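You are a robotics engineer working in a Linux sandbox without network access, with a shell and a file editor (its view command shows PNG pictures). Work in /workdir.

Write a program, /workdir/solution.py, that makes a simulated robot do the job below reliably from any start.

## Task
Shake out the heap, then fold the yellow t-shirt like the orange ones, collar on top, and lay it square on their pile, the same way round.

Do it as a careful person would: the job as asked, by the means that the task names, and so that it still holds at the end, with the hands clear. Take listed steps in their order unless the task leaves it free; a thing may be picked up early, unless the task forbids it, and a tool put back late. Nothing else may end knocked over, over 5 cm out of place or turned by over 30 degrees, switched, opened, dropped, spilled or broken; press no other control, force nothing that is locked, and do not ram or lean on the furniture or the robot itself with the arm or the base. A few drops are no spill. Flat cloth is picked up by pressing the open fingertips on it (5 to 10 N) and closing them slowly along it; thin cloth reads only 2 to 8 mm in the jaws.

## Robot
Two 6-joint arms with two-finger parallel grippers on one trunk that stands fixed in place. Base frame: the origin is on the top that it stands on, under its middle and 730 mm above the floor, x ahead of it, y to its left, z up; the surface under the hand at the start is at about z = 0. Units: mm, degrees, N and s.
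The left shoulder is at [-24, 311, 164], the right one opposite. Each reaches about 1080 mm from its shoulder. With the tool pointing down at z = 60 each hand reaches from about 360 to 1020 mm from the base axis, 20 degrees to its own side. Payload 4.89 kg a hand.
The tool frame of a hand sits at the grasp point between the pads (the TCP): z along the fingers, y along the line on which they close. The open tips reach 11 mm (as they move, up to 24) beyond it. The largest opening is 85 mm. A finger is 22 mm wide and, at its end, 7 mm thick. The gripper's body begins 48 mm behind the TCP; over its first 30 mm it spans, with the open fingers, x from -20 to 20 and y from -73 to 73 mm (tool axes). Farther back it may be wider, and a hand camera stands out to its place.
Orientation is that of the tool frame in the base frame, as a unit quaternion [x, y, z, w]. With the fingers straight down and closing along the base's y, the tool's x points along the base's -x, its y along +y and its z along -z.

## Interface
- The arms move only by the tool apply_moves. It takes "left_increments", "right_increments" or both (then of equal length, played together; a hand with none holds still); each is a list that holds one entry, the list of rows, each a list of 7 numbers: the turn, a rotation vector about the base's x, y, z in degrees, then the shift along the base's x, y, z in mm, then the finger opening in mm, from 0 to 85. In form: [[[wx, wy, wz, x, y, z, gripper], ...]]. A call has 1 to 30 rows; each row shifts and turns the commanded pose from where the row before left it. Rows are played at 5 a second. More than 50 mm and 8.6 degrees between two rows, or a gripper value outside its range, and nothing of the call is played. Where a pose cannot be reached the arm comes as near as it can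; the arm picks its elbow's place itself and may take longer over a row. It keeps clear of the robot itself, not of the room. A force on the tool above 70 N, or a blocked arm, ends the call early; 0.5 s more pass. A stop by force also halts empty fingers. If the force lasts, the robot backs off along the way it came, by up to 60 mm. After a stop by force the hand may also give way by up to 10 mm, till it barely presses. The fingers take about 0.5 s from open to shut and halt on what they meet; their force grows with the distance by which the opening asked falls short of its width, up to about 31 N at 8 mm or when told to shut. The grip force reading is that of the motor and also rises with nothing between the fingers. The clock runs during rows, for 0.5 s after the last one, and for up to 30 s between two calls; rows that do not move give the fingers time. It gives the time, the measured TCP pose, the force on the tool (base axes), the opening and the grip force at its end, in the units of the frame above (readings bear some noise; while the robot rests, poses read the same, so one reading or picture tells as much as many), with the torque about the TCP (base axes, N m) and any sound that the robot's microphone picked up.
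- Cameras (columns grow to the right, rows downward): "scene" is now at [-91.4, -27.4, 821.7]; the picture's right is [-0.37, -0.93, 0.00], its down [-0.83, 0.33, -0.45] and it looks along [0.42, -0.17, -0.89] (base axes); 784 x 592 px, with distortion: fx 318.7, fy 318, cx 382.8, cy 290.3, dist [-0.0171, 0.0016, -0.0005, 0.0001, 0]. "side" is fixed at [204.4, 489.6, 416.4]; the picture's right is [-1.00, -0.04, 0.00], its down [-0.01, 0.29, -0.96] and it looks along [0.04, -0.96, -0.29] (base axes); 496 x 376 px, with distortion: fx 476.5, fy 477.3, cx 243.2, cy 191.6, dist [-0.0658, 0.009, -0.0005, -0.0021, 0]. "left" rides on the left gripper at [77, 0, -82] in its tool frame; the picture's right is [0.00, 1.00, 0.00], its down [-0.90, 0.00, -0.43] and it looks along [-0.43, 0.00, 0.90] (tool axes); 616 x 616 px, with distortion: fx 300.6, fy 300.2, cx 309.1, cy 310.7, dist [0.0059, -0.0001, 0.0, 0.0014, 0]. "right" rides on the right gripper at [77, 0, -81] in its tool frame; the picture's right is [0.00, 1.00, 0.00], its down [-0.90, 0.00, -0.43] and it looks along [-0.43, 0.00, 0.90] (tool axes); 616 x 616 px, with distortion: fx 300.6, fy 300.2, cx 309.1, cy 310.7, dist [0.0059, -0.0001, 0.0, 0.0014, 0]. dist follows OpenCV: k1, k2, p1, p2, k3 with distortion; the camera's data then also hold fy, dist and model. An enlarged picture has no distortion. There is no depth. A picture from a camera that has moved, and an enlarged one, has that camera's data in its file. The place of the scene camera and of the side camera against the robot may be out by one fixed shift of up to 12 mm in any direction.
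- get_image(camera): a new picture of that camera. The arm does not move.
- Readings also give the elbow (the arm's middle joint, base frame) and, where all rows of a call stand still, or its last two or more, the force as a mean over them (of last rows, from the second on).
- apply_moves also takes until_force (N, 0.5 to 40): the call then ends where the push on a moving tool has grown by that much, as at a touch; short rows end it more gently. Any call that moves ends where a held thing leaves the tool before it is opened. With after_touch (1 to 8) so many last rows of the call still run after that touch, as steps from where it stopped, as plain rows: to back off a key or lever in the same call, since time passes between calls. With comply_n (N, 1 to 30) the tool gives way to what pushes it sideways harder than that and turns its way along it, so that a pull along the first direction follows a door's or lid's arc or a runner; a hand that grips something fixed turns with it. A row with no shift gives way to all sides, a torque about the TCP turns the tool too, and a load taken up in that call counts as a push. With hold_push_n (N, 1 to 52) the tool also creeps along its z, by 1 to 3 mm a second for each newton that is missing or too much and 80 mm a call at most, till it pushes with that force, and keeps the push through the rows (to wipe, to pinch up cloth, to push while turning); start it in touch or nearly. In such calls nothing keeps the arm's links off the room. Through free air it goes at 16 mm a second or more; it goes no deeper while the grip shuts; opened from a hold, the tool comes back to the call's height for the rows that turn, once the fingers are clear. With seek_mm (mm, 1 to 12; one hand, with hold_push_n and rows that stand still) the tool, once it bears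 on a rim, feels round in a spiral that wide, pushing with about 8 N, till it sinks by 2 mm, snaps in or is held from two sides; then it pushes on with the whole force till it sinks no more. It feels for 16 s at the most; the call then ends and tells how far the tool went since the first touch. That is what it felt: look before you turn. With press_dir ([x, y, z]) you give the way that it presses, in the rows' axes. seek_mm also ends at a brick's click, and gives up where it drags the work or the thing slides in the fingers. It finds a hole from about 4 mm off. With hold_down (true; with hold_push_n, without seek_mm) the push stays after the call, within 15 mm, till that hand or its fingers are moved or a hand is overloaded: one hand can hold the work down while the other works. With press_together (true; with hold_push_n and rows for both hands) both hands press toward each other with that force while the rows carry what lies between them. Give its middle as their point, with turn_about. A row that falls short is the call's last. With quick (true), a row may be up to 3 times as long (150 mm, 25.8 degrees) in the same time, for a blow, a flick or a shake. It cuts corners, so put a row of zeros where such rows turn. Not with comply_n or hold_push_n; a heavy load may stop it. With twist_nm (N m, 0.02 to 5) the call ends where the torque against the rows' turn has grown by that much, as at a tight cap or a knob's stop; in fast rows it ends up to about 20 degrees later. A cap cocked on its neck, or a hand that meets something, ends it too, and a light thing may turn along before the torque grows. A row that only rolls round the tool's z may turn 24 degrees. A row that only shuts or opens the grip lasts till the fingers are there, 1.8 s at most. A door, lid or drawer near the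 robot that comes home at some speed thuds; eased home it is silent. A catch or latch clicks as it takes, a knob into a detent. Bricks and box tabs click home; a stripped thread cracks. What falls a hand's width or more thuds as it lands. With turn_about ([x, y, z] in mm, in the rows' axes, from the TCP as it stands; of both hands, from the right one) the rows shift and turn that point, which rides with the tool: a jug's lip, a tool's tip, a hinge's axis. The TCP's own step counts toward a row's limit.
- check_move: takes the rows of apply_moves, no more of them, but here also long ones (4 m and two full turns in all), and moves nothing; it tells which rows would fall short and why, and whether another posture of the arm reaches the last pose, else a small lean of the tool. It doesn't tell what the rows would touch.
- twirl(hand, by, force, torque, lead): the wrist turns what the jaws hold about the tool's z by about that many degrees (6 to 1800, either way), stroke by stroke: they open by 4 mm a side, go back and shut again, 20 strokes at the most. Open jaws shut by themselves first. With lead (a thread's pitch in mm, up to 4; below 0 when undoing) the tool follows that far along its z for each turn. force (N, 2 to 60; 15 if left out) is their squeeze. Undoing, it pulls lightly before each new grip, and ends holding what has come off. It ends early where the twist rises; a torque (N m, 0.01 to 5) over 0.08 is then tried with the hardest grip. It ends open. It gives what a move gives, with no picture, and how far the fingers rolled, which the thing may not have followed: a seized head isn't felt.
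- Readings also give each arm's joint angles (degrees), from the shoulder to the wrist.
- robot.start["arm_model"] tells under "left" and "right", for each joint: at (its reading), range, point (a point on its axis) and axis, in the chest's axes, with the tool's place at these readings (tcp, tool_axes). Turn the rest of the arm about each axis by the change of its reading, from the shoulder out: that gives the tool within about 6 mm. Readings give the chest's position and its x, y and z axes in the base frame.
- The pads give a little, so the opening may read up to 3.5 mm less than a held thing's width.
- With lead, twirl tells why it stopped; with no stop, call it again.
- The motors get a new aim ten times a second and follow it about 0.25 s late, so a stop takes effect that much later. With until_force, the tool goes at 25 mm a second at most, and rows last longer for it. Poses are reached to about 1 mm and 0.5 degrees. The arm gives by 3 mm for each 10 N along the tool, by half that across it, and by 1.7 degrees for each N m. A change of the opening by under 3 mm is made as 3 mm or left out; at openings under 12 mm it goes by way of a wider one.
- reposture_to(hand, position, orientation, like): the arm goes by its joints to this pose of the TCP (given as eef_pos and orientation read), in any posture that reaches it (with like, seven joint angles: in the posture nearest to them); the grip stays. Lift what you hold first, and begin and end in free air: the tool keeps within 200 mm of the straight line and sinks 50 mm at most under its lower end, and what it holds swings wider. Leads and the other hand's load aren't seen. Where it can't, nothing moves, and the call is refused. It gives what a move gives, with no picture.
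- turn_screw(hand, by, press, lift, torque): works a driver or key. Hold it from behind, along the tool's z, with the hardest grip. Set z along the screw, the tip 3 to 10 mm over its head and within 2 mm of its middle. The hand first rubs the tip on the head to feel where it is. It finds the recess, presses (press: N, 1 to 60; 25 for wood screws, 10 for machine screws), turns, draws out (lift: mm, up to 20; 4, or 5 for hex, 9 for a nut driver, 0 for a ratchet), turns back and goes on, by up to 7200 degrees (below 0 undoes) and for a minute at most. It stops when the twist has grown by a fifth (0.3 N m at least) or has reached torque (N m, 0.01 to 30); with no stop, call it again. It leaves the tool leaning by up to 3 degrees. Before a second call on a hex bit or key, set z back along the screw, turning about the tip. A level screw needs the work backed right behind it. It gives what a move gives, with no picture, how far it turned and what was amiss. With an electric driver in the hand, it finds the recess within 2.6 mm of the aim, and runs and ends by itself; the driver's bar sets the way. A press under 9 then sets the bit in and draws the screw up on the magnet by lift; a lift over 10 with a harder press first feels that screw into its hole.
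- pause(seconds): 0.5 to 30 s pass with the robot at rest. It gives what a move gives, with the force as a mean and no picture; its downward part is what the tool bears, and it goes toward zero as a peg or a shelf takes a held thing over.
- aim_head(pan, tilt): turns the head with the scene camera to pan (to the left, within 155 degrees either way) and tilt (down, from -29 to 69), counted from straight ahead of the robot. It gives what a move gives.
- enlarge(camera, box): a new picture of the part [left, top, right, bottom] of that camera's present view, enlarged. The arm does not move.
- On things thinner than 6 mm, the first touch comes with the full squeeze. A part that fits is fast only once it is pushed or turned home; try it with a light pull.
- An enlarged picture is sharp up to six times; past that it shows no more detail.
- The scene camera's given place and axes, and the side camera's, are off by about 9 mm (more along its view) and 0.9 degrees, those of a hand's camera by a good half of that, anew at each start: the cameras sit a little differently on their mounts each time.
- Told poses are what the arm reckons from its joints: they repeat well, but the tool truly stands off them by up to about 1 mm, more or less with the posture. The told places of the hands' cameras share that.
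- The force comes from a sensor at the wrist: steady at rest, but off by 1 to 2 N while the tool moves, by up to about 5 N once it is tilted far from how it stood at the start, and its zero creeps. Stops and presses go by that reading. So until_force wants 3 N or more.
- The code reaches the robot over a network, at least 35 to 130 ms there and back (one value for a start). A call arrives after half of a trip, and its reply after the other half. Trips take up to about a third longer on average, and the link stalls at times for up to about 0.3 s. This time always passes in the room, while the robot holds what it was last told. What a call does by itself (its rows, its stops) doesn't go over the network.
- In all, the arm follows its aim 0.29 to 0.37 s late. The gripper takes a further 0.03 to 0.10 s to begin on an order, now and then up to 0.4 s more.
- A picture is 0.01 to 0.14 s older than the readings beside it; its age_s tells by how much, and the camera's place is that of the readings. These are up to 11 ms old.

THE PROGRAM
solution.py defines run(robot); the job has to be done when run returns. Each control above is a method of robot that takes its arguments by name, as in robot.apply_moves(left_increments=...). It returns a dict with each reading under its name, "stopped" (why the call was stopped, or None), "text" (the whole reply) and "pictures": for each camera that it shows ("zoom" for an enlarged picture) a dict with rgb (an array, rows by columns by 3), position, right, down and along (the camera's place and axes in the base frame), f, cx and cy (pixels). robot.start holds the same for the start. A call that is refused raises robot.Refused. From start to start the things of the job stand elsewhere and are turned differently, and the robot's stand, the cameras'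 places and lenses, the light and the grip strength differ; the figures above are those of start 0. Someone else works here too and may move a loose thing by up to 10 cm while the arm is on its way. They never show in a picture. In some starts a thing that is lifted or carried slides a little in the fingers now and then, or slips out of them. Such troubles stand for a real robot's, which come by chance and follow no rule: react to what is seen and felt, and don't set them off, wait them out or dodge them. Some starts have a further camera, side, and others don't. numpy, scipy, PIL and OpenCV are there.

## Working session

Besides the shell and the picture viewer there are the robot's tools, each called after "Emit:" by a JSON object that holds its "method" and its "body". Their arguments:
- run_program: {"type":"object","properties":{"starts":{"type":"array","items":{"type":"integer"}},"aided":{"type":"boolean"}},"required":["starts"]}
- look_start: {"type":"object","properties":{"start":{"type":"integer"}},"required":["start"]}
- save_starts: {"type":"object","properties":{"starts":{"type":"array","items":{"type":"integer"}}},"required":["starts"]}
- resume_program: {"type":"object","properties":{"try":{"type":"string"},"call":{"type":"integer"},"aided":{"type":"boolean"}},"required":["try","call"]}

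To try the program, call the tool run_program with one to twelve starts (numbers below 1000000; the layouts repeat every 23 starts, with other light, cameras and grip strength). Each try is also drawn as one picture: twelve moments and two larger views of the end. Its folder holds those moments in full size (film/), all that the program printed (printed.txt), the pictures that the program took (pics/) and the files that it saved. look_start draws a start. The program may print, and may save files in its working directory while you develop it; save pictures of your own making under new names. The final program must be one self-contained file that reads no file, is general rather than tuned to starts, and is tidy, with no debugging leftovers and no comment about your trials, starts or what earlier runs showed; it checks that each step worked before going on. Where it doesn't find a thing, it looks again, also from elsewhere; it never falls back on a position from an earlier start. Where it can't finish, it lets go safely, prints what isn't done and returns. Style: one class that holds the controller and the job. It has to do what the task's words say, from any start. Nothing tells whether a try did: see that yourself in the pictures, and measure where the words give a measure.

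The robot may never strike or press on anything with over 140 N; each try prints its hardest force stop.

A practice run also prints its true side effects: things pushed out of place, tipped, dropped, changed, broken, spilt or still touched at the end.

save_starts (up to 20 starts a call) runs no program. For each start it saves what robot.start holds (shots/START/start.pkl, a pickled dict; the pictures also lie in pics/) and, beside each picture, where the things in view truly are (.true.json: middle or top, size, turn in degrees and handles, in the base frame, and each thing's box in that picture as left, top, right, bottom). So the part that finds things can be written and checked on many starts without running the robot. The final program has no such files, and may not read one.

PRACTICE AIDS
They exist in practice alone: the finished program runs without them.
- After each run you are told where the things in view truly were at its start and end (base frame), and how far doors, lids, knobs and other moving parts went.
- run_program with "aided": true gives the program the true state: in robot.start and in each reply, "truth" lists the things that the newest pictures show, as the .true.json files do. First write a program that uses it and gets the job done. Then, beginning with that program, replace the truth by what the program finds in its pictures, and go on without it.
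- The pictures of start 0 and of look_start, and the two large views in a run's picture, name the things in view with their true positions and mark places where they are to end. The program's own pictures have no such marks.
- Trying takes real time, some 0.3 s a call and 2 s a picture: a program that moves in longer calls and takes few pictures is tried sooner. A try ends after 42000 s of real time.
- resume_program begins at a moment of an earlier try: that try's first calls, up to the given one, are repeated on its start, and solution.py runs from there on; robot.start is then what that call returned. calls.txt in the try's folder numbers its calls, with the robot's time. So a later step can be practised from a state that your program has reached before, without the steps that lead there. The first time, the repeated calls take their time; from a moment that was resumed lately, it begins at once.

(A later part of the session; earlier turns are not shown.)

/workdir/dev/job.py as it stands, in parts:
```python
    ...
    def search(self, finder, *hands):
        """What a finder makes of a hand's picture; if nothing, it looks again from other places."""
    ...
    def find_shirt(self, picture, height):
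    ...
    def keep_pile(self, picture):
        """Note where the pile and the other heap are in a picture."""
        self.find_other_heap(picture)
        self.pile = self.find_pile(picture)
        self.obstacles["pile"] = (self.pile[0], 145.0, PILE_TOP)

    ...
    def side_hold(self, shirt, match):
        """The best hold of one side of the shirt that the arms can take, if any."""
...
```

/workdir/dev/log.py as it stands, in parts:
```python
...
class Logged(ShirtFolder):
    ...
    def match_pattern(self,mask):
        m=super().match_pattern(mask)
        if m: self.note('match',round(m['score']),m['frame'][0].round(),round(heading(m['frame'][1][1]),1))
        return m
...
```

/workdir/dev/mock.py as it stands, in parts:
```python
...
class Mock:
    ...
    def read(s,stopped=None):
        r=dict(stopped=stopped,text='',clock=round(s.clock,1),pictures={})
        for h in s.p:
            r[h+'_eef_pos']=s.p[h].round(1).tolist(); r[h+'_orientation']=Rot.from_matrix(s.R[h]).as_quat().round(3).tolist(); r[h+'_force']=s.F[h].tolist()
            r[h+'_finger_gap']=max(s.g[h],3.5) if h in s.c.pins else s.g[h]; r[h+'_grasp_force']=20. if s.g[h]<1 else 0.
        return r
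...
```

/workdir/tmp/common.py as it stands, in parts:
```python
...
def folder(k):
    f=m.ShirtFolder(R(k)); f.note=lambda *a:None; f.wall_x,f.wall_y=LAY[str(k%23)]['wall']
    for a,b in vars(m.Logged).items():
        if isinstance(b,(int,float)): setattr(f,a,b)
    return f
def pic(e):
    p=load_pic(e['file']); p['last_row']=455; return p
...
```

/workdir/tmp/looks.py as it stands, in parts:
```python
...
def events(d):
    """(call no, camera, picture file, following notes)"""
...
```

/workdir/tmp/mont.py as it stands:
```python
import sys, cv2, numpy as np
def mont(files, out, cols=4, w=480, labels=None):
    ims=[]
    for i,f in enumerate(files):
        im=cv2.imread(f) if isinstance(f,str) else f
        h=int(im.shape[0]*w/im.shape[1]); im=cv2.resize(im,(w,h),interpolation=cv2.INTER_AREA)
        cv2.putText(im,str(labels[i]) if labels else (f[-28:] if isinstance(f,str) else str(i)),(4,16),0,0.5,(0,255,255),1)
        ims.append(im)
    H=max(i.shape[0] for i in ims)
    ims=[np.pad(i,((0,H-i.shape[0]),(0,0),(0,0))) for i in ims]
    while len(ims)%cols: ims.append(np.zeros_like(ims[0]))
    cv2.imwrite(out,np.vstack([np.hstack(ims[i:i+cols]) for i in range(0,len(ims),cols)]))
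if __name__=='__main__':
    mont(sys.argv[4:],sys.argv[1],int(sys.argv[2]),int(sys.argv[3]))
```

```bash
cd /workdir; cat dev/survey.py dev/match.py dev/log.py dev/ids.py dev/e11.py; cat dev/runmock.py; cat tmp/redo.py
```

```text
    # ---------------------------------------------------------------- the room

    def table_edge(self, pictures, axis, sign, across):
        """Where the wood ends and a wall begins, along a base axis."""
        scores = []
        for picture in pictures:
            logs, known = self.top_view(picture)
            hue = 2.5 * logs[..., 1] - 1.5 * logs[..., 0] - logs[..., 2]
            lane = (self.map_xy[..., 1 - axis] > across[0]) & (self.map_xy[..., 1 - axis] < across[1])
            hue = np.where(known & lane & (hue < 0.4), hue, np.nan)
            step = np.roll(hue, 6 * sign, axis) - np.roll(hue, -6 * sign, axis)
            line = np.roll(logs[..., 1], -5 * sign, axis) - logs[..., 1]
            scores.append(np.clip(step, -0.2, 0.2) + 0.15 * np.clip(line, 0, 0.4))
        scores = np.concatenate(scores, 1 - axis)
        profile = np.nansum(scores, 1 - axis) / np.maximum(np.isfinite(scores).sum(1 - axis), 60)
        places = self.map_xy[:, 0, 0] if axis == 0 else self.map_xy[0, :, 1]
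        profile[sign * places < 400] = 0
        if profile.max() < 0.06:
            raise Trouble("the edge of the table is not in view")
        near = (np.abs(places - places[profile.argmax()]) < 20) & (profile > 0.6 * profile.max())
        return float(np.average(places[near], weights=profile[near]))

    def find_walls(self, pictures):
        self.wall_x = self.table_edge(pictures, 0, 1, (-520, 150))
        self.wall_y = self.table_edge(pictures, 1, -1, (220, self.wall_x - 30))

    def find_pile(self, picture):
        """Middle, heading of the collar end and size (length, width) of the top orange shirt."""
        colours = self.colours(picture, PILE_TOP - 9)
        lit = self.largest(self.morph(colours["orange"], cv2.MORPH_OPEN, 7))
        near = cv2.distanceTransform((~lit).astype(np.uint8), cv2.DIST_L2, 5) * MAP_STEP < 220
        pile = self.largest(lit | self.morph(colours["reddish"], cv2.MORPH_OPEN, 3) & near)
        pile |= self.morph(self.hull(pile), cv2.MORPH_ERODE, 5)
        inside = self.morph(pile, cv2.MORPH_ERODE, 21)
        sun, hills = colours["white"] & inside, colours["green"] & inside
        hidden = self.morph(pile, cv2.MORPH_DILATE, 5) & ~colours["known"]
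        if pile.sum() * MAP_STEP ** 2 < 25000 or min(sun.sum(), hills.sum()) < 50 or hidden.sum() > 30:
            raise Trouble("the pile is not in full view")
        collar = heading(self.map_xy[sun].mean(0) - self.map_xy[hills].mean(0))
        middle, angle, size = self.fit_box(pile, collar)
        return middle, angle + PILE_SKEW, size

    def fit_box(self, mask, guess):
        """Middle, heading and size of the rectangle that fits a mask's straight sides best."""
        edge = self.outline(mask)
        best = None
        for angle in guess + np.arange(-15, 15.1, 0.5):
            frame = turned(angle)
            local = edge @ frame.T
            low, high = np.percentile(local, [2, 98], axis=0)
            middle, sides, error = (low + high) / 2, np.zeros((2, 2)), 0.0
            for axis in (0, 1):
                straight = np.abs(local[:, 1 - axis] - middle[1 - axis]) < 0.4 * (high - low)[1 - axis]
                for end, half in enumerate((local[:, axis] < middle[axis], local[:, axis] >= middle[axis])):
                    values = np.append(local[straight & half, axis], (low, high)[end][axis])
                    sides[end, axis] = np.median(values)
                    error += np.abs(values - sides[end, axis]).mean()
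            if best is None or error < best[0]:
                best = error, sides.mean(0) @ frame, float(wrap(angle)), sides[1] - sides[0]
        return best[1:]

    def find_other_heap(self, picture):
        blue = self.largest(self.morph(self.colours(picture, 20.0)["blue"] & (self.map_xy[..., 1] < self.wall_y + 1200),
                                       cv2.MORPH_OPEN, 7))
        if blue.sum() * MAP_STEP ** 2 > 8000:
            middle, radius = cv2.minEnclosingCircle(self.outline(blue).astype(np.float32))
            self.obstacles["other heap"] = (np.array(middle), 0.9 * radius, 125.0)

    # ---------------------------------------------------------------- the shirt's pattern

    @staticmethod
    def frame(origin, angle):
        """Origin and the rows across, along of a shirt whose collar points to this heading."""
        return np.asarray(origin, float), np.stack([direction(angle - 90), direction(angle)])

    @staticmethod
    def pattern_outline(spacing=6.0):
        """Points round the flat shirt and their outward normals."""
        corners = np.vstack([PATTERN, PATTERN[-2:0:-1] * [-1, 1]])
        points, normals = [], []
        for a, b in zip(corners, np.roll(corners, -1, 0)):
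            count = round(np.linalg.norm(b - a) / spacing)
            points.extend(a + np.outer((np.arange(count) + 0.5) / count, b - a))
            normals.extend([unit([b[1] - a[1], a[0] - b[0]])] * count)
        return np.array(points), np.array(normals)

    @staticmethod
    def kinks(line, span):
        """Corners of a closed line and the directions in which they point."""
        back, ahead = unit(np.roll(line, span, 0) - line), unit(np.roll(line, -span, 0) - line)
        sharp = (back * ahead).sum(1)
        peaks = (sharp > -0.75) & (sharp == ndimage.maximum_filter1d(sharp, span + 3, mode="wrap"))
        return line[peaks], -unit(back + ahead)[peaks]

    def settle(self, distance, pivot, turn, local, facing, schedule):
        """Slide and turn copies of some pattern points, given as complex numbers, onto the outline nearby."""
        slope = -unit(np.stack(np.gradient(distance), -1)) @ [1, 1j]
        for width, reach in schedule:
            arm = turn * local
            cells = np.rint(self.to_map(np.stack([(pivot + arm).real, (pivot + arm).imag], -1))).astype(int)
            cells = np.clip(cells[..., 1], 0, MAP_SHAPE[0] - 1), np.clip(cells[..., 0], 0, MAP_SHAPE[1] - 1)
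            error, normal = distance[cells], turn * facing
            fits = ((slope[cells] * normal.conj()).real > 0.85) * np.exp(-(error / width) ** 2) * (np.abs(local) < reach)
            rates = np.stack([normal.real, normal.imag, (1j * arm * normal.conj()).real / 100], -1)
            weighted = np.swapaxes(rates * fits[..., None], 1, 2)
            step = -np.linalg.solve(weighted @ rates + 0.3 * np.eye(3), weighted @ error[..., None])
            pivot, turn = pivot + step[:, 0] + 1j * step[:, 1], turn * np.exp(0.01j * step[:, 2])
        return pivot, turn, fits

    def match_pattern(self, shirt):
        """Where the flat shirt's outline runs along most of the outline that is seen, and its sun lies on the one seen."""
        mask = shirt.mask
        inside = mask.astype(np.uint8)
        distance = MAP_STEP * (cv2.distanceTransform(1 - inside, cv2.DIST_L2, 5) - cv2.distanceTransform(inside, cv2.DIST_L2, 5))
        distance = cv2.GaussianBlur(distance, (0, 0), 1.2)
        outline, normals = self.pattern_outline()
        points = outline @ [1, 1j]
        own, own_way = (a @ [1, 1j] for a in self.kinks(outline, 4))
        seen, seen_way = (a @ [1, 1j] for a in self.kinks(self.outline(mask), 11))
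        if not len(seen):
            return None
        turn = (seen_way[:, None, None] / own_way[:, None] * np.exp([-0.2j, 0.2j])).reshape(-1, 1)
        local = points - np.tile(np.repeat(own, 2), len(seen))[:, None]
        pivot, turn, fits = self.settle(distance, np.repeat(seen, 2 * len(own))[:, None], turn, local, normals @ [1, 1j],
                                        ((14, 110), (12, 160), (12, 250), (10, 600), (8, 600), (7, 600), (7, 600)))
        origin = pivot + turn * (local[:, :1] - points[0])
        cloth = (self.map_xy[::8, ::8][mask[::8, ::8]] @ [1, 1j] - origin) / turn
        across, along = np.abs(cloth.real), cloth.imag
        covered = ((along > -10) & (along < 495 - 0.5 * np.maximum(across - 70, 0))
                   & (across < np.where(along > 260, 285, 185))).mean(1)
        scores = 6 * fits @ np.where(outline[:, 1] > 255, 1.3, 0.7) + 500 * (covered - 1)
        if shirt.sun is not None:
            scores += 250 * np.exp(-np.abs((shirt.sun @ [1, 1j] - origin) / turn - 1j * SUN)[:, 0] ** 2 / 50 ** 2)
        best = scores.argmax()
        return dict(frame=self.frame([origin[best, 0].real, origin[best, 0].imag], np.angle(turn[best, 0], deg=True) + 90),
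                    score=scores[best], points=outline, normals=normals, fits=fits[best] > 0.3, distance=distance)

    def refit(self, match, place, low, high):
        """Where a place of the pattern lies by the outline within a box alone: the frame there, and how well it fits."""
        origin, axes = match["frame"]
        part = self.within(match, low, high)
        steps = np.array([-20.0, 0.0, 20.0])
        start = (origin + place @ axes) @ [1, 1j]
        pivot = (start + steps[:, None] + 1j * steps).reshape(-1, 1)
        pivot, turn, fits = self.settle(match["distance"], pivot, np.full_like(pivot, axes[0] @ [1, 1j]),
                                        (match["points"][part] - place) @ [1, 1j], match["normals"][part] @ [1, 1j],
                                        [(width, 600) for width in (16, 12, 10, 8, 6, 6, 6)])
        best = np.argmax(fits.mean(1) - np.abs(pivot[:, 0] - start) / 250)
        return self.frame([pivot[best, 0].real, pivot[best, 0].imag], np.angle(turn[best, 0], deg=True) + 90), fits[best].mean()

    @staticmethod
    def within(match, low, high):
        return ((match["points"] >= np.minimum(low, high)) & (match["points"] <= np.maximum(low, high))).all(1)

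    def find_tips(self, mask):
        """Points of the outline that stick out: (place, way out, the share of a disc round it that is cloth)."""
        disc = cv2.getStructuringElement(cv2.MORPH_ELLIPSE, (31, 31)).astype(np.float32)
        edge, cloth = self.outline(mask), self.map_xy[mask]
        cols, rows = np.rint(self.to_map(edge)).astype(int).T
        fills = cv2.filter2D(mask.astype(np.float32), -1, disc / disc.sum())[rows, cols]
        fills = ndimage.gaussian_filter1d(fills, 1.5, mode="wrap")
        peaks = (fills < 0.39) & (fills == ndimage.minimum_filter1d(fills, 31, mode="wrap"))
        return [(tip, unit(tip - cloth[np.linalg.norm(cloth - tip, axis=1) < 45].mean(0)), fill)
                for tip, fill in zip(edge[peaks], fills[peaks])]

    def find_corner(self, mask, match, kind, side):
        """The tip that sticks out where a corner of the pattern belongs: (place, way out, how sure), or None."""
        origin, axes = match["frame"]
        corner, outward = np.multiply(CORNERS[kind], [side, 1])
        seen = max(match["fits"][self.within(match, corner - 90, corner + 90)].mean(), 0.6)
        tips = [(tip, out, seen - np.linalg.norm(tip - origin - corner @ axes) / 260 - 0.15 * (1 - out @ (outward @ axes)))
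                for tip, out, _ in self.find_tips(mask)]
        return max((tip for tip in tips if tip[2] > 0.1), key=lambda tip: tip[2], default=None)

import time, traceback, json
class Logged(ShirtFolder):
    def note(self,*a):
        with open('log.txt','a') as f: print(*[np.round(x,2).tolist() if isinstance(x,(np.ndarray,float,np.floating)) else x for x in a],file=f)
    n=0
    def call(self,name,**k):
        t=time.time(); r=super().call(name,**k); self.n+=1
        o={a:b for a,b in k.items() if 'increments' not in a and a!='quick'}
        rows=[len(b[0]) for a,b in k.items() if 'increments' in a][:1]
        text=[l for l in r.get('text','').split('\n') if l and not l.startswith(('left','right','clock','chest','head pan','truth'))]
        self.note(f"#{self.n} t={r.get('clock')} real={time.time()-t:.0f} {name} {rows} {o}", 'STOP '+str(r['stopped']) if r.get('stopped') else '', ' | '.join(text)[:400] if name=='apply_moves' else '')
        if name=='apply_moves':
            for h in HANDS:
                if h+'_increments' in k: self.note('     ',h,self.pose(h).round().astype(int).tolist(),'F',self.force(h),'gap',self.gap(h))
        if r.get('truth') and name=='get_image':
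            self.note('   truth',json.dumps([{a:b for a,b in t.items() if a!='box'} for t in r['truth'] if 'shirt' in t['name']],separators=(',',':')))
        return r
    def check_gaps(self,hand,gaps,rows):
        if gaps.min()<5:
            i=gaps.argmin(); k=int(np.argmin([p[i].min() for p in self.parts])); name=(['joint','wallx','wally','table','self','mast']+list(self.obstacles)+['arm'])[k]; j=int(self.parts[k][i].argmin())
            self.note('      tight',hand,round(float(gaps.min())),name,divmod(j,18) if name=='arm' else divmod(j,10) if name=='self' else j,'row',int(i),'of',len(rows),rows[i].round().astype(int).tolist())
        super().check_gaps(hand,gaps,rows)
    plans=[]
    def plan(self,routes):
        p=super().plan(routes); self.plans.append({h:(p[h][:,:6] if h in p else self.pose(h)[None]).round(1).tolist() for h in HANDS}); return p
    def match_pattern(self,mask):
        m=super().match_pattern(mask)
        if m: self.note('match',round(m['score']),m['frame'][0].round(),round(heading(m['frame'][1][1]),1))
        return m
    def pinch(self,grasps,*a,**k):
        self.note('pinch',{h:g.place.round().tolist() for h,g in grasps.items()}); super().pinch(grasps,*a,**k)
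    def hang(self,*a):
        r=super().hang(*a); self.note('span',r); return r
    def find_pile(self,p):
        r=super().find_pile(p); self.note('pile',*r); return r
    def align_camera(self,h,p):
        super().align_camera(h,p); self.note('camera',h,self.camera_error[h])
    def shake_and_string_out(self):
        r=super().shake_and_string_out(); self.note('trailing',*r); return r
for _n in ('shake_out','unfold','spread','fold_sides','stack','set_down','check_pile'):
    def _w(self,*a,_n=_n): self.note('==',_n,self.state['clock']); return getattr(ShirtFolder,_n)(self,*a)
    setattr(Logged,_n,_w)
IDS={0: (388.5, 381.1, 319), 1: (387.7, 350.8, 352), 2: (561.1, 366.7, 396), 3: (385.8, 510.5, 357), 4: (386.6, 340.1, 380), 5: (475.2, 357.1, 326), 6: (388.0, 424.3, 412), 7: (558.3, 405.9, 362), 8: (560.0, 379.4, 317), 9: (560.8, 485.1, 315), 10: (474.3, 414.7, 347), 11: (473.6, 468.6, 319), 12: (560.7, 330.0, 349), 13: (474.5, 461.6, 317), 14: (386.4, 329.0, 326), 15: (561.0, 474.0, 315), 16: (388.6, 340.4, 380), 17: (474.7, 381.3, 352), 18: (387.2, 309.4, 333), 19: (474.6, 337.3, 370), 20: (385.3, 453.9, 375), 21: (470.9, 440.0, 356), 22: (557.0, 455.9, 315), 23: (474.0, 334.5, 384), 24: (388.2, 374.9, 364), 25: (559.4, 346.2, 344)}
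def start_id(st):
    k=(st["left_eef_pos"][0],st["right_eef_pos"][0],round(st["pictures"]["scene"]["f"]))
    return min(IDS,key=lambda i:sum(abs(a-b) for a,b in zip(IDS[i],k)))

class Enough(Exception): pass
class Exp(Logged):
    redo_until=190.
    def pic(self,c): return self.call('get_image',camera=c)['pictures'][c]
    def views(self):
        self.pic('scene')
        if 'side' in self.robot.start['pictures']: self.pic('side')
    def shake_out(self,*a):
        if self.state['clock']>215: raise Enough()
        super().shake_out(*a)
    def spread(self,*a):
        if self.state['clock']>290: raise Enough()
        super().spread(*a)
    def hang(self,m,h):
        r=super().hang(m,h)
        if h!=560: self.pic('scene')
        return r
    def carry(self,path,tilts=None):
        super().carry(path,tilts)
        if tilts: self.views()
    def set_down(self):
        self.views(); super().set_down()
def run(robot):
    f=Exp(robot)
    try:
        f.run(); print('end',f.state['clock'])
    except Exception as e:
        f.note(traceback.format_exc()); print('FAIL',f.state.get('clock'),repr(e)[:100])
    json.dump(f.plans,open('plans.json','w')); f.plans.clear()
import sys,os,importlib.util,time
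sys.path[:0]=['/workdir/dev','/workdir/tmp']
from mock import Mock
spec=importlib.util.spec_from_file_location('sol',sys.argv[1]); m=importlib.util.module_from_spec(spec); spec.loader.exec_module(m)
for a in sys.argv[2:]:
    s,_,seed=a.partition(':'); out=f'/workdir/tmp/mock{s}'; r=Mock(int(s),out,seed=int(seed or 0)); os.chdir(out)
    if os.path.exists('log.txt'): os.remove('log.txt')
    t=time.time(); print(a,end=' '); m.run(r); print('   real',round(time.time()-t),'clock',round(r.clock))
"""replay the vision decisions of the current build on logged pictures"""
from common import *
ims=[];lab=[]
for d in sys.argv[1:]:
    k=int(d.split('start')[1]); f=folder(k); out=[]
    f.note=lambda *a:out.append(' '.join(str(np.round(x).tolist() if isinstance(x,(np.ndarray,float,np.floating)) else x) for x in a)) if a[0] in('box','packet') else None
    log=open('/workdir/runs/'+d+'/log.txt').read().split('\n')
    for e in events('/workdir/runs/'+d):
        n=' '.join(e['notes'])
        if not e['file'] or e['cam'] not in m.HANDS: continue
        p=pic(e); cam=[x for x in log if x.startswith('camera '+e['cam'])]
        if cam and e['n']>12: p['position']=p['position']-[*eval(cam[0].split(' ',2)[2]),0]
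        if re.search(r'(^| )pile \[',n): f.keep_pile(p)
        elif 'packet' in n:
            f.go_and_look=lambda:None; f.search=lambda fn,*h:fn(p)
            try: f.check_pile(); out.append('OK')
            except m.Trouble as t: out.append(str(t)[-14:])
        elif 'box [' in n:
            b=f.measure(f.find_shirt(p,9),-90.); out.append('neat' if b and f.is_neat(b) else 'REFOLD')
        elif 'hold (True' in n:
            s=f.find_shirt(p,4); h=f.side_hold(s,f.match_pattern(s))
            pn={a:g.place for a,g in h.grasps.items()}; out.append(str(h[1:]))
            c=(pn['left']+pn['right'])/2; W=f.wall_x; x0,x1,y0,y1=W-560,W+20,c[1]-310,c[1]+290
            im=ortho(p,4,(x0,x1),(y0,y1),1.0)
            for q in pn.values(): cv2.circle(im,(int(y1-q[1]),int(x1-q[0])),6,(0,0,255),2)
            ims.append(im); lab.append(d)
    print(d,*out,sep=' | ')
mont(ims,'/workdir/tmp/m1.png',6,326,lab)
```

View /workdir/tmp/m1.png

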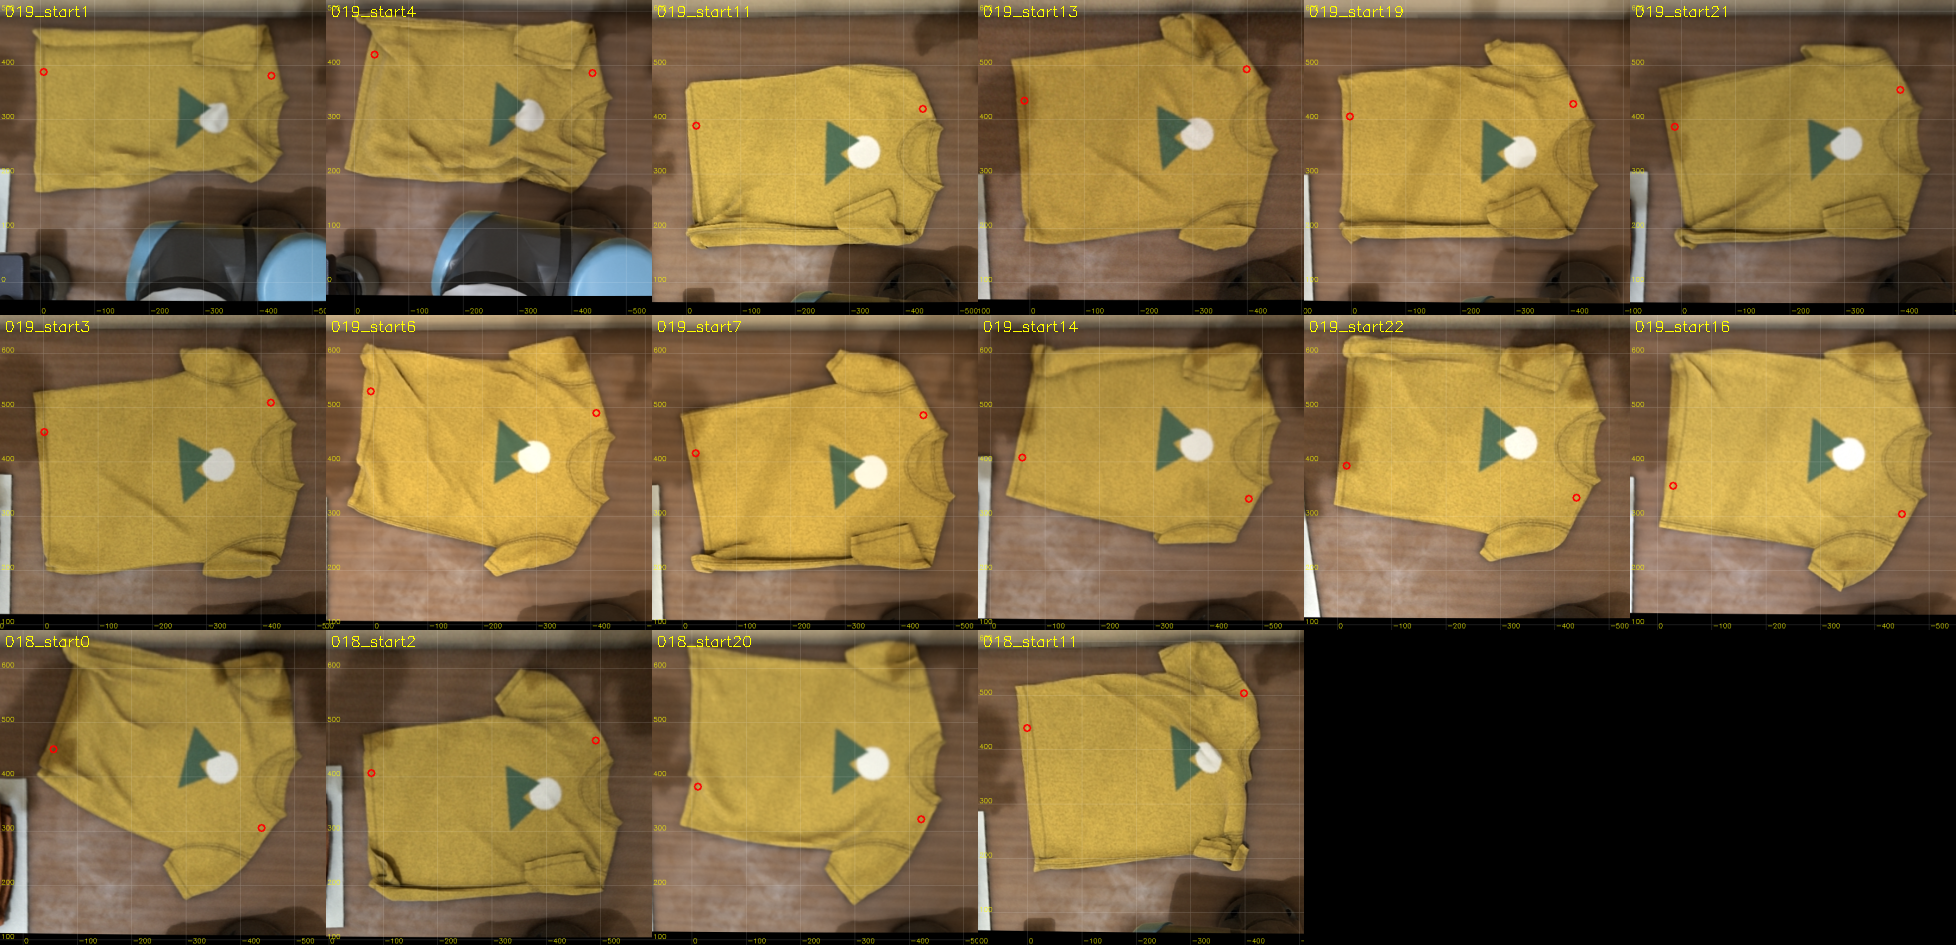

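```bash
cd /workdir; cat dev/mock.py; cat tmp/late2.py; ls runs | tail -30
```

```text
"""Rough local stand-in for the robot: PBD single-sheet cloth, flat-shaded pictures. Only for catching bugs."""
import numpy as np, cv2, pickle, json, time, os, math
from scipy.spatial.transform import Rotation as Rot
import sys; sys.path.insert(0,'/workdir/tmp')
from geo import project, ray
HALF=[(0,0),(168,0),(175,286),(216,266),(279,352),(220,400),(156,436),(74,468),(60,481),(0,471)]
POLY=np.array(HALF+[(-a,b) for a,b in HALF[::-1][1:-1]],np.float32)
class Refused(Exception): pass
class Cloth:
    def __init__(s,h=22.):
        from scipy.spatial import Delaunay
        pts=[]
        for a,b in zip(POLY,np.roll(POLY,-1,0)):
            n=max(1,round(np.linalg.norm(b-a)/h)); pts+=[a+(b-a)*i/n for i in range(n)]
        for j,v in enumerate(np.arange(0,500,h*.866)):
            for u in np.arange(-300,300,h)+h/2*(j%2):
                if cv2.pointPolygonTest(POLY,(float(u),float(v)),True)>h*.55: pts.append((u,v))
        s.uv=np.array(pts,float); T=Delaunay(s.uv).simplices
        ar=lambda t:(s.uv[t[1]]-s.uv[t[0]])[0]*(s.uv[t[2]]-s.uv[t[0]])[1]-(s.uv[t[1]]-s.uv[t[0]])[1]*(s.uv[t[2]]-s.uv[t[0]])[0]
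        s.T=np.array([t if ar(t)>0 else t[::-1] for t in T if cv2.pointPolygonTest(POLY,tuple(map(float,s.uv[t].mean(0))),True)>1])
        E={}
        for t in s.T:
            for i in range(3): E.setdefault(tuple(sorted((t[i],t[(i+1)%3]))),[]).append(t[(i+2)%3])
        s.E=np.array(list(E)); s.L=np.linalg.norm(s.uv[s.E[:,0]]-s.uv[s.E[:,1]],axis=1)
        import scipy.sparse as sp
        n=len(s.uv); m=len(s.E)
        s.D=sp.csr_matrix((np.r_[np.ones(m),-np.ones(m)],(np.r_[np.arange(m),np.arange(m)],np.r_[s.E[:,0],s.E[:,1]])),shape=(m,n))
        r=[];c=[];v=[];k=0
        for e,o in E.items():
            if len(o)==2:
                ids=[*e,*o]; w=np.linalg.svd(np.vstack([s.uv[ids].T-s.uv[ids].mean(0)[:,None],np.ones(4)]))[2][-1]
                r+=[k]*4;c+=ids;v+=list(w);k+=1
        B=sp.csr_matrix((v,(r,c)),shape=(k,n)); s.K=(B.T@B).tocsr()
        s.mu=0.7; s.damp=0.975; s.dt=1/100; s.ks=60.; s.kb=0.25; s.pins={}; s.fac={}
        s.key=[int(np.argmin(np.linalg.norm(s.uv-p,axis=1))) for p in [(-168,0),(168,0),(-279,352),(279,352),(0,471)]]
        s.layer=np.zeros(n); s.t=0
    def solver(s,ids):
        import scipy.sparse as sp, scipy.sparse.linalg as sl
        k=tuple(ids)
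        if k not in s.fac:
            d=np.ones(len(s.uv)); d[list(ids)]+=300
            s.fac={k:sl.splu((sp.diags(d)+s.ks*s.D.T@s.D+s.kb*s.K).tocsc())}
        return s.fac[k]
    def step(s,targets,floor,wx,wy):
        s.t+=s.dt; x0=s.x; s.v*=s.damp; s.v[:,2]-=9810*s.dt
        y=x0+s.v*s.dt; ids=[i for h in s.pins for i in s.pins[h][0]]; S=s.solver(ids); x=y.copy(); f=floor(x0)+2
        ext=np.zeros_like(x) if not hasattr(s,'ext') else s.ext
        for it in range(6):
            d=s.D@x; d*=(s.L/np.maximum(np.linalg.norm(d,axis=1),1e-6))[:,None]
            rhs=y+s.ks*(s.D.T@d)+ext
            for h,(I,off) in s.pins.items(): rhs[I]+=300*(targets[h]+off)
            x=S.solve(rhs)
            ext[:,2]=np.maximum(ext[:,2]+(f-x[:,2]),0)
            t=ext[:,:2]-(x-x0)[:,:2]; n=np.linalg.norm(t,axis=1); ext[:,:2]=t*np.minimum(1,s.mu*ext[:,2]/np.maximum(n,1e-9))[:,None]
        s.ext=ext; x[:,0]=np.minimum(x[:,0],wx-2); x[:,1]=np.maximum(x[:,1],wy+2); x[:,2]=np.maximum(x[:,2],f-3)
        s.v=(x-x0)/s.dt; s.x=x; up=x[:,2]>f+12; s.layer[up]=s.t
class Mock:
    Refused=Refused
    def __init__(s,start,out=None,aided=True,seed=0,slips=()):
        s.out=out; s.aided=aided; s.n=0; s.rng=np.random.default_rng(seed+start); s.slips=list(slips)
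        if out: os.makedirs(out,exist_ok=True); os.system(f'rm -f {out}/*.png')
        s.start=pickle.load(open(f'/workdir/shots/{start}/start.pkl','rb')); st=s.start
        s.L=json.load(open('/workdir/dev/layouts.json'))[str(start%23)]
        s.wx,s.wy=s.L['wall']; s.p={};s.R={};s.g={};s.mount={}; s.clock=0.
        for h in('left','right'):
            s.p[h]=np.array(st[h+'_eef_pos']); s.R[h]=Rot.from_quat(st[h+'_orientation']).as_matrix(); s.g[h]=85.
            c=st['pictures'][h]; s.mount[h]={k:s.R[h].T@(c[k]-(s.p[h] if k=='position' else 0)) for k in('position','right','down','along')}
        c=s.c=Cloth(); hc=np.array(s.L['heap']); a=s.rng.uniform(0,6.28)
        q=(c.uv-[0,235])@np.array([[np.cos(a),np.sin(a)],[-np.sin(a),np.cos(a)]])
        c.x=np.c_[q*0.38+hc,45+40*np.sin(q[:,0]/22)*np.cos(q[:,1]/25)]; c.v=np.zeros_like(c.x); s.asleep=True; s.rest=0
        s.F={h:np.zeros(3) for h in s.p}
        if aided: s.start['truth']=s.truth()
    def floor(s,x):
        px,py,a=s.L['pile']; a=np.radians(a); d=x[:,:2]-[px,py]; u=d@[np.cos(a),np.sin(a)]; v=d@[-np.sin(a),np.cos(a)]
        return 47*np.clip(np.minimum(135-abs(u),120-abs(v))/14,0,1)
    def truth(s):
        c=s.c; k=c.x[c.key].round().tolist(); px,py,a=s.L['pile']
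        return [dict(name='yellow t-shirt',centre=c.x.mean(0).round().tolist(),own_corners=k[:4],neck=k[4],lies_open=0.5),dict(name='folded orange t-shirt',centre=[px,py,37],yaw=a-90,size=[215,244,21])]
    def tip(s,h): return s.p[h]+24*s.R[h][:,2]
    def read(s,stopped=None):
        r=dict(stopped=stopped,text='',clock=round(s.clock,1),pictures={})
        for h in s.p:
            r[h+'_eef_pos']=s.p[h].round(1).tolist(); r[h+'_orientation']=Rot.from_matrix(s.R[h]).as_quat().round(3).tolist(); r[h+'_force']=s.F[h].tolist()
            r[h+'_finger_gap']=max(s.g[h],3.5) if h in s.c.pins else s.g[h]; r[h+'_grasp_force']=20. if s.g[h]<1 else 0.
        return r
    def sim(s,T,a=None):
        c=s.c; b={h:s.tip(h) for h in s.p}; a=a or b; n=round(T/c.dt); s.clock+=T
        if c.pins: s.asleep=False; s.rest=0
        if s.asleep: return
        for i in range(n): c.step({h:a[h]+(b[h]-a[h])*(i+1)/n for h in b},s.floor,s.wx,s.wy)
        s.rest+=T
        if s.rest>1.2: s.asleep=True; c.v*=0
    def apply_moves(s,left_increments=None,right_increments=None,quick=False,until_force=None,hold_push_n=None,press_dir=None,**kw):
        rows={h:np.array(r[0],float) for h,r in(('left',left_increments),('right',right_increments)) if r is not None}
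        n={len(r) for r in rows.values()}; k=3 if quick else 1
        assert len(n)==1 and 1<=max(n)<=30 and not(quick and hold_push_n)
        for r in rows.values():
            assert np.isfinite(r).all()
            if np.linalg.norm(r[:,:3],axis=1).max()>8.6*k or np.linalg.norm(r[:,3:6],axis=1).max()>50*k or r[:,6].min()<0 or r[:,6].max()>85: raise Refused('row too long')
        stopped=None; c=s.c
        for i in range(max(n)):
            a={h:s.tip(h) for h in s.p}; T=0.2
            for h,r in rows.items():
                s.p[h]=s.p[h]+r[i,3:6]; R=Rot.from_rotvec(r[i,:3],degrees=True).as_matrix(); s.R[h]=R@s.R[h]
                if h in c.pins: c.pins[h]=(c.pins[h][0],c.pins[h][1]@R.T)
                if hold_push_n: s.p[h][2]-=np.clip(s.tip(h)[2]-s.floor(s.tip(h)[None])[0]-2,0,4)
                if until_force: T=max(T,np.linalg.norm(r[i,3:6])/25)
                if r[i,6]<1 and s.g[h]>=1:
                    t=s.tip(h); d=c.x-t; I=np.where((np.hypot(d[:,0],d[:,1])<21)&(d[:,2]>-(25 if t[2]<100 else 10))&(d[:,2]<60))[0]
                    if len(I): c.pins[h]=(I,d[I]*[1,1,0])
                if r[i,6]>8: c.pins.pop(h,None)
                if not r[i,:6].any() and r[i,6]!=s.g[h]: T=0.5
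                s.g[h]=r[i,6]
            s.sim(T,a)
            if s.slips and s.clock>s.slips[0] and c.pins and c.x[:,2].max()>150:
                s.slips.pop(0); c.pins.pop(list(c.pins)[0]); stopped='the held thing left the tool'; break
            if until_force and len(c.pins)==2:
                (I,o),(J,p)=c.pins['left'],c.pins['right']
                if (np.linalg.norm(c.x[I][:,None]-c.x[J],axis=-1)-np.linalg.norm(c.uv[I][:,None]-c.uv[J],axis=-1)).max()>4: stopped='touch'; break
        s.sim(0.5); s.n+=1
        return s.read(stopped)
    def pause(s,seconds): s.sim(seconds); s.n+=1; return s.read()
    def aim_head(s,pan,tilt): s.sim(1.); s.n+=1; return s.read()
    def check_move(s,**k): return s.read()
    def render(s,cam):
        p=dict(s.start['pictures'][cam])
        if cam in s.p:
            for k,v in s.mount[cam].items(): p[k]=s.R[cam]@v+(s.p[cam] if k=='position' else 0)
        H,W=p['rgb'].shape[:2]; im=np.zeros((H,W,3),np.uint8); im[:]=(150,130,100)
        def poly(P,col,sub=1):
            P=np.array(P,float)
            if sub>1: P=np.vstack([a+(b-a)*np.arange(sub)[:,None]/sub for a,b in zip(P,np.roll(P,-1,0))])
            q=P-p['position']; z=q@p['along']; P=P[z>0.35*np.linalg.norm(q,axis=1)]
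            if len(P)>2: cv2.fillPoly(im,[(project(p,P)*8).astype(np.int32)],col,shift=3)
        for i in range(8):
            for j in range(12):
                x0,y0=s.wx-93.75*i,s.wy+100*j; poly([(x0,y0,0),(x0-94,y0,0),(x0-94,y0+100,0),(x0,y0+100,0)],(125,92,72))
        px,py,a=s.L['pile']; a=np.radians(a); M=np.array([[np.cos(a),np.sin(a)],[-np.sin(a),np.cos(a)]])
        def pp(P,z,col): poly(np.c_[np.array(P)@M+[px,py],np.full(len(P),z)],col,6)
        box=lambda a,b:[(a,b),(a,-b),(-a,-b),(-a,b)]; circ=lambda x,y,r:[(x+r*np.cos(t),y+r*np.sin(t)) for t in np.arange(0,6.28,.4)]
        pp(box(150,125),6,(215,215,215))
        for z in(10,20,30,40): pp(box(115,103),z,(205,125,78))
        pp(circ(-10,0,30),45,(240,238,235)); pp([(-20,0),(-90,55),(-90,-55)],45,(85,112,90))
        for z,r in((0,125),(60,90),(110,40)): poly([(*q,z) for q in circ(s.wx-148,s.wy+993,r)],(70,90,130))
        c=s.c; X=c.x[c.T]; nrm=np.cross(X[:,1]-X[:,0],X[:,2]-X[:,0]); front=((p['position']-X[:,0])*nrm).sum(1)>0
        fl=s.floor(c.x); order=np.argsort(np.maximum((c.x[:,2]-fl)[c.T].mean(1),12)*1e3+c.layer[c.T].mean(1))
        U=(project(p,c.x)*8).astype(np.int32); ok=((c.x-p['position'])@p['along']>30)[c.T].all(1); m=c.uv[c.T].mean(1)
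        for t in order:
            if not ok[t]: continue
            col=(190,160,72)
            if front[t]:
                if np.hypot(m[t,0],m[t,1]-338)<30: col=(240,238,235)
                elif 267<m[t,1]<335-abs(m[t,0])*1.15: col=(85,112,90)
            cv2.fillConvexPoly(im,U[c.T[t]],col,shift=3)
        for h in s.p:
            for k in np.arange(8,260,14):
                for side in(-1,1):
                    q=s.tip(h)-s.R[h][:,2]*(k+(10 if s.g[h]>70 else 0))+s.R[h][:,1]*side*((s.g[h]/2+5) if k<90 else 15); z=(q-p['position'])@p['along']
                    if z>45: cv2.circle(im,tuple(project(p,q).astype(int).tolist()),int(p['f']*(9 if k<100 else 30)/z),(35,34,33),-1)
        p['rgb']=np.clip(im+s.rng.normal(0,2,im.shape),0,255).astype(np.uint8); return p
    def get_image(s,camera):
        p=s.render(camera); s.n+=1; s.clock+=0.1; r=s.read(); r['pictures']={camera:p}
        if s.aided: r['truth']=s.truth()
        if s.out: cv2.imwrite(f'{s.out}/{s.n:03d}_{camera}.png',p['rgb'][:,:,::-1])
        return r
    def enlarge(s,camera,box):
        r=s.get_image(camera); r['pictures']={'zoom':r['pictures'][camera]}; return r
import sys,importlib.util,json,numpy as np,cv2
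sys.path[:0]=['/workdir/dev','/workdir/tmp']
from mock import Mock
from mont import mont
spec=importlib.util.spec_from_file_location('sol','/workdir/tmp/sol.py'); m=importlib.util.module_from_spec(spec); spec.loader.exec_module(m)
def draw(r,y0=400):
    c=r.c; im=np.full((330,520,3),90,np.uint8); s=2.2
    P=lambda x:np.stack([(y0-x[...,1])/s,(700-x[...,0])/s],-1)
    px,py,a=r.L['pile']; a=np.radians(a); M=np.array([[np.cos(a),np.sin(a)],[-np.sin(a),np.cos(a)]])
    cv2.fillPoly(im,[P(np.array([(115,103),(115,-103),(-115,-103),(-115,103)])@M+[px,py]).astype(np.int32)],(60,120,210))
    X=c.x[c.T]; up=np.cross(X[:,1]-X[:,0],X[:,2]-X[:,0])[:,2]>0; mm=c.uv[c.T].mean(1)
    for t in np.argsort(c.layer[c.T].mean(1)*1e3+X[...,2].mean(1)):
        col=(70,200,230) if up[t] else (40,140,170)
        if up[t] and np.hypot(mm[t,0],mm[t,1]-338)<30: col=(255,255,255)
        cv2.fillConvexPoly(im,P(X[t]).astype(np.int32),col)
    return im
def place(r,mid,ang,fold=None,kb=.05,mu=.7,damp=.965):
    c=r.c; uv=c.uv.copy(); c.kb=kb;c.mu=mu;c.damp=damp; z=np.full(len(uv),4.)
    if fold:
        o=np.abs(uv[:,0])>fold; uv[o,0]=np.sign(uv[o,0])*(2*fold-np.abs(uv[o,0])); z[o]=2
    a=np.radians(ang); c.x=np.c_[mid+np.outer(uv[:,1]-240,[np.cos(a),np.sin(a)])+np.outer(uv[:,0],[np.sin(a),-np.cos(a)]),z]; c.v*=0; c.layer[:]=z*1e-3
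def go(start,ang,mode,**var):
    r=Mock(start); f=m.Exp(r); f.wall_x,f.wall_y=r.wx,r.wy; notes=[]
    f.note=lambda *a: notes.append(' '.join(str(np.round(x,1).tolist() if isinstance(x,(np.ndarray,float,np.floating)) else x) for x in a))
    for k,v in var.items(): setattr(f,k,v)
    f.survey(); f.go_and_look(); ims=[]; notes.clear()
    if mode=='strip': place(r,np.array([r.wx-np.clip(r.wx-420,80,115)-106,f.work_y()]),ang,104); f.sides_folded=True
    else: place(r,np.array([r.wx-290,f.work_y()]),ang)
    for k in range(2):
        try: done=f.next_step()
        except m.Trouble as e: notes.append('TROUBLE '+str(e)); break
        f.go_and_look(); ims.append(draw(r))
        if done: break
    while len(ims)<2: ims.append(np.zeros((330,520,3),np.uint8))
    print(start,ang,round(r.clock),*[n[:130] for n in notes if n.startswith(('TROU','      tight','box','hold','span','waist'))],sep='\n   ')
    return ims
if __name__=='__main__':
    ims=[];lab=[]
    for s in sys.argv[2:]:
        for ang in (-90,):
            ims+=go(int(s),ang,sys.argv[1])[:1 if sys.argv[1]=='strip' else 2]; lab+=[f'{s} {ang}']*(1 if sys.argv[1]=='strip' else 2)
    mont(ims,'/workdir/tmp/m1.png',4,400,lab)
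017_start2
017_start20
017_start4
017_start5
017_start6
017_start9
018_start0
018_start1
018_start11
018_start13
018_start17
018_start19
018_start2
018_start20
018_start24
018_start4
018_start5
018_start9
019_start1
019_start11
019_start13
019_start14
019_start16
019_start19
019_start21
019_start22
019_start3
019_start4
019_start6
019_start7
```

```bash
cd /workdir/tmp; cat common.py | head -60; cat > tips.py <<'E'
from common import *
for d in sys.argv[1:]:
    k=int(d.split('start')[1]); f=folder(k); out=[]
    f.note=lambda *a:out.append(f"side {a[1]} fit {a[2]:.2f} ml {a[3]:.0f} tip {np.round(a[7])}") if a[0]=='fits' else out.append(f"-> side {a[1]} line {a[4]} merit {a[6]:.2f}") if a[0]=='side' else None
    log=open('/workdir/runs/'+d+'/log.txt').read().split('\n')
    for e in events('/workdir/runs/'+d):
        n=' '.join(e['notes'])
        if not e['file'] or e['cam'] not in m.HANDS: continue
        p=pic(e); cam=[x for x in log if x.startswith('camera '+e['cam'])]
        if cam and e['n']>12: p['position']=p['position']-[*eval(cam[0].split(' ',2)[2]),0]
        if re.search(r'(^| )pile \[',n): f.keep_pile(p)
        elif 'hold (True' in n:
            s=f.find_shirt(p,4); h=f.side_hold(s,f.match_pattern(s))
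    print(d,*out,sep=' | ')
E
python3 tips.py 019_start{1,4,11,13,19,21,3,6,7,14,22,16} 018_start{0,2,20,11}
```

```text
import sys,importlib.util,json,pickle,glob,re,numpy as np,cv2
sys.path[:0]=['/workdir/dev','/workdir/tmp']
from geo import *; from mont import mont; from looks import events
spec=importlib.util.spec_from_file_location('sol','/workdir/tmp/sol.py'); m=importlib.util.module_from_spec(spec); spec.loader.exec_module(m)
LAY=json.load(open('/workdir/dev/layouts.json'))
class R:
    def __init__(s,k): s.start=pickle.load(open(f'/workdir/shots/{k if k<26 else k%23}/start.pkl','rb'))
def folder(k):
    f=m.ShirtFolder(R(k)); f.note=lambda *a:None; f.wall_x,f.wall_y=LAY[str(k%23)]['wall']
    for a,b in vars(m.Logged).items():
        if isinstance(b,(int,float)): setattr(f,a,b)
    return f
def pic(e):
    p=load_pic(e['file']); p['last_row']=455; return p
def showmap(f,im,xr,yr):
    (c0,r0),(c1,r1)=f.to_map([[xr[1],yr[1]],[xr[0],yr[0]]]).astype(int); return im[max(r0,0):r1,max(c0,0):c1]
019_start1 | side -1 fit 0.87 ml 332 tip [-38. 135.] | -> side -1 line True merit 4.40 | -> side -1 line False merit 0.99 | side 1 fit 0.81 ml 332 tip [ 47. 131.]
019_start4 | side -1 fit 0.78 ml 317 tip [-51. 146.] | -> side -1 line True merit 4.26 | side 1 fit 0.84 ml 320 tip [ 36. 151.]
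019_start11 | side -1 fit 0.87 ml 322 tip [-28. 149.] | -> side -1 line True merit 4.53 | side 1 fit 0.78 ml 320 tip [ 67. 143.] | -> side 1 line True merit 4.08
019_start13 | side -1 fit 0.94 ml 328 tip [-73. 141.] | -> side -1 line True merit 4.42 | -> side -1 line False merit 0.61 | side 1 fit 0.88 ml 331 tip [ 49. 142.] | -> side 1 line True merit 4.36
019_start19 | side -1 fit 0.88 ml 324 tip [-42. 140.] | -> side -1 line True merit 4.40 | -> side -1 line False merit 0.67 | side 1 fit 0.81 ml 328 tip [ 58. 144.]
019_start21 | side -1 fit 0.94 ml 321 tip [-37. 149.] | -> side -1 line True merit 4.59 | -> side -1 line False merit 0.72 | side 1 fit 0.67 ml 318 tip [ 60. 147.] | -> side 1 line True merit 4.06
019_start3 | side -1 fit 0.96 ml 330 tip [-64. 147.] | -> side -1 line True merit 4.51 | -> side -1 line False merit 1.10 | side 1 fit 0.81 ml 331 tip [ 52. 152.] | -> side 1 line True merit 4.40 | -> side 1 line False merit 0.93
019_start6 | side -1 fit 0.81 ml 325 tip [-55. 142.] | -> side -1 line True merit 4.34 | -> side -1 line False merit 1.07 | side 1 fit 0.59 ml 319 tip [ 52. 149.] | -> side 1 line True merit 4.14
019_start7 | side -1 fit 0.94 ml 327 tip [-46. 151.] | -> side -1 line True merit 4.56 | -> side -1 line False merit 1.16 | side 1 fit 0.71 ml 320 tip [ 55. 150.] | -> side 1 line True merit 4.27 | -> side 1 line False merit 0.34
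019_start14 | side -1 fit 0.72 ml 322 tip [-57. 150.] | -> side -1 line True merit 4.35 | -> side -1 line False merit 0.45 | side 1 fit 0.91 ml 324 tip [ 36. 150.] | -> side 1 line True merit 4.52 | -> side 1 line False merit 0.76
019_start22 | side -1 fit 0.76 ml 329 tip [-64. 150.] | -> side -1 line True merit 4.33 | side 1 fit 0.86 ml 329 tip [ 43. 155.] | -> side 1 line True merit 4.47 | -> side 1 line False merit 0.56
019_start16 | side -1 fit 0.81 ml 329 tip [-50. 147.] | -> side -1 line True merit 4.40 | side 1 fit 0.94 ml 333 tip [ 62. 149.] | -> side 1 line True merit 4.44 | -> side 1 line False merit 1.52
018_start0 | side -1 fit 0.69 ml 312 tip [-54. 134.] | -> side -1 line True merit 4.07 | -> side -1 line False merit 0.71 | side 1 fit 0.59 ml 318 tip [ 34. 142.] | -> side 1 line True merit 4.14 | -> side 1 line False merit 0.92
018_start2 | side -1 fit 0.82 ml 333 tip [-44. 133.] | -> side -1 line True merit 4.36 | -> side -1 line False merit 1.14 | side 1 fit 0.72 ml 329 tip [ 66. 134.] | -> side 1 line True merit 4.07
018_start20 | side -1 fit 0.63 ml 340 tip [-61. 125.] | -> side -1 line True merit 4.04 | -> side -1 line False merit 0.48 | side 1 fit 0.80 ml 328 tip [ 48. 133.] | -> side 1 line True merit 4.27 | -> side 1 line False merit 1.16
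018_start11 | side -1 fit 0.93 ml 340 tip [-74.  99.] | -> side -1 line True merit 4.18 | -> side -1 line False merit 0.94 | -> side 1 line False merit 1.16
```

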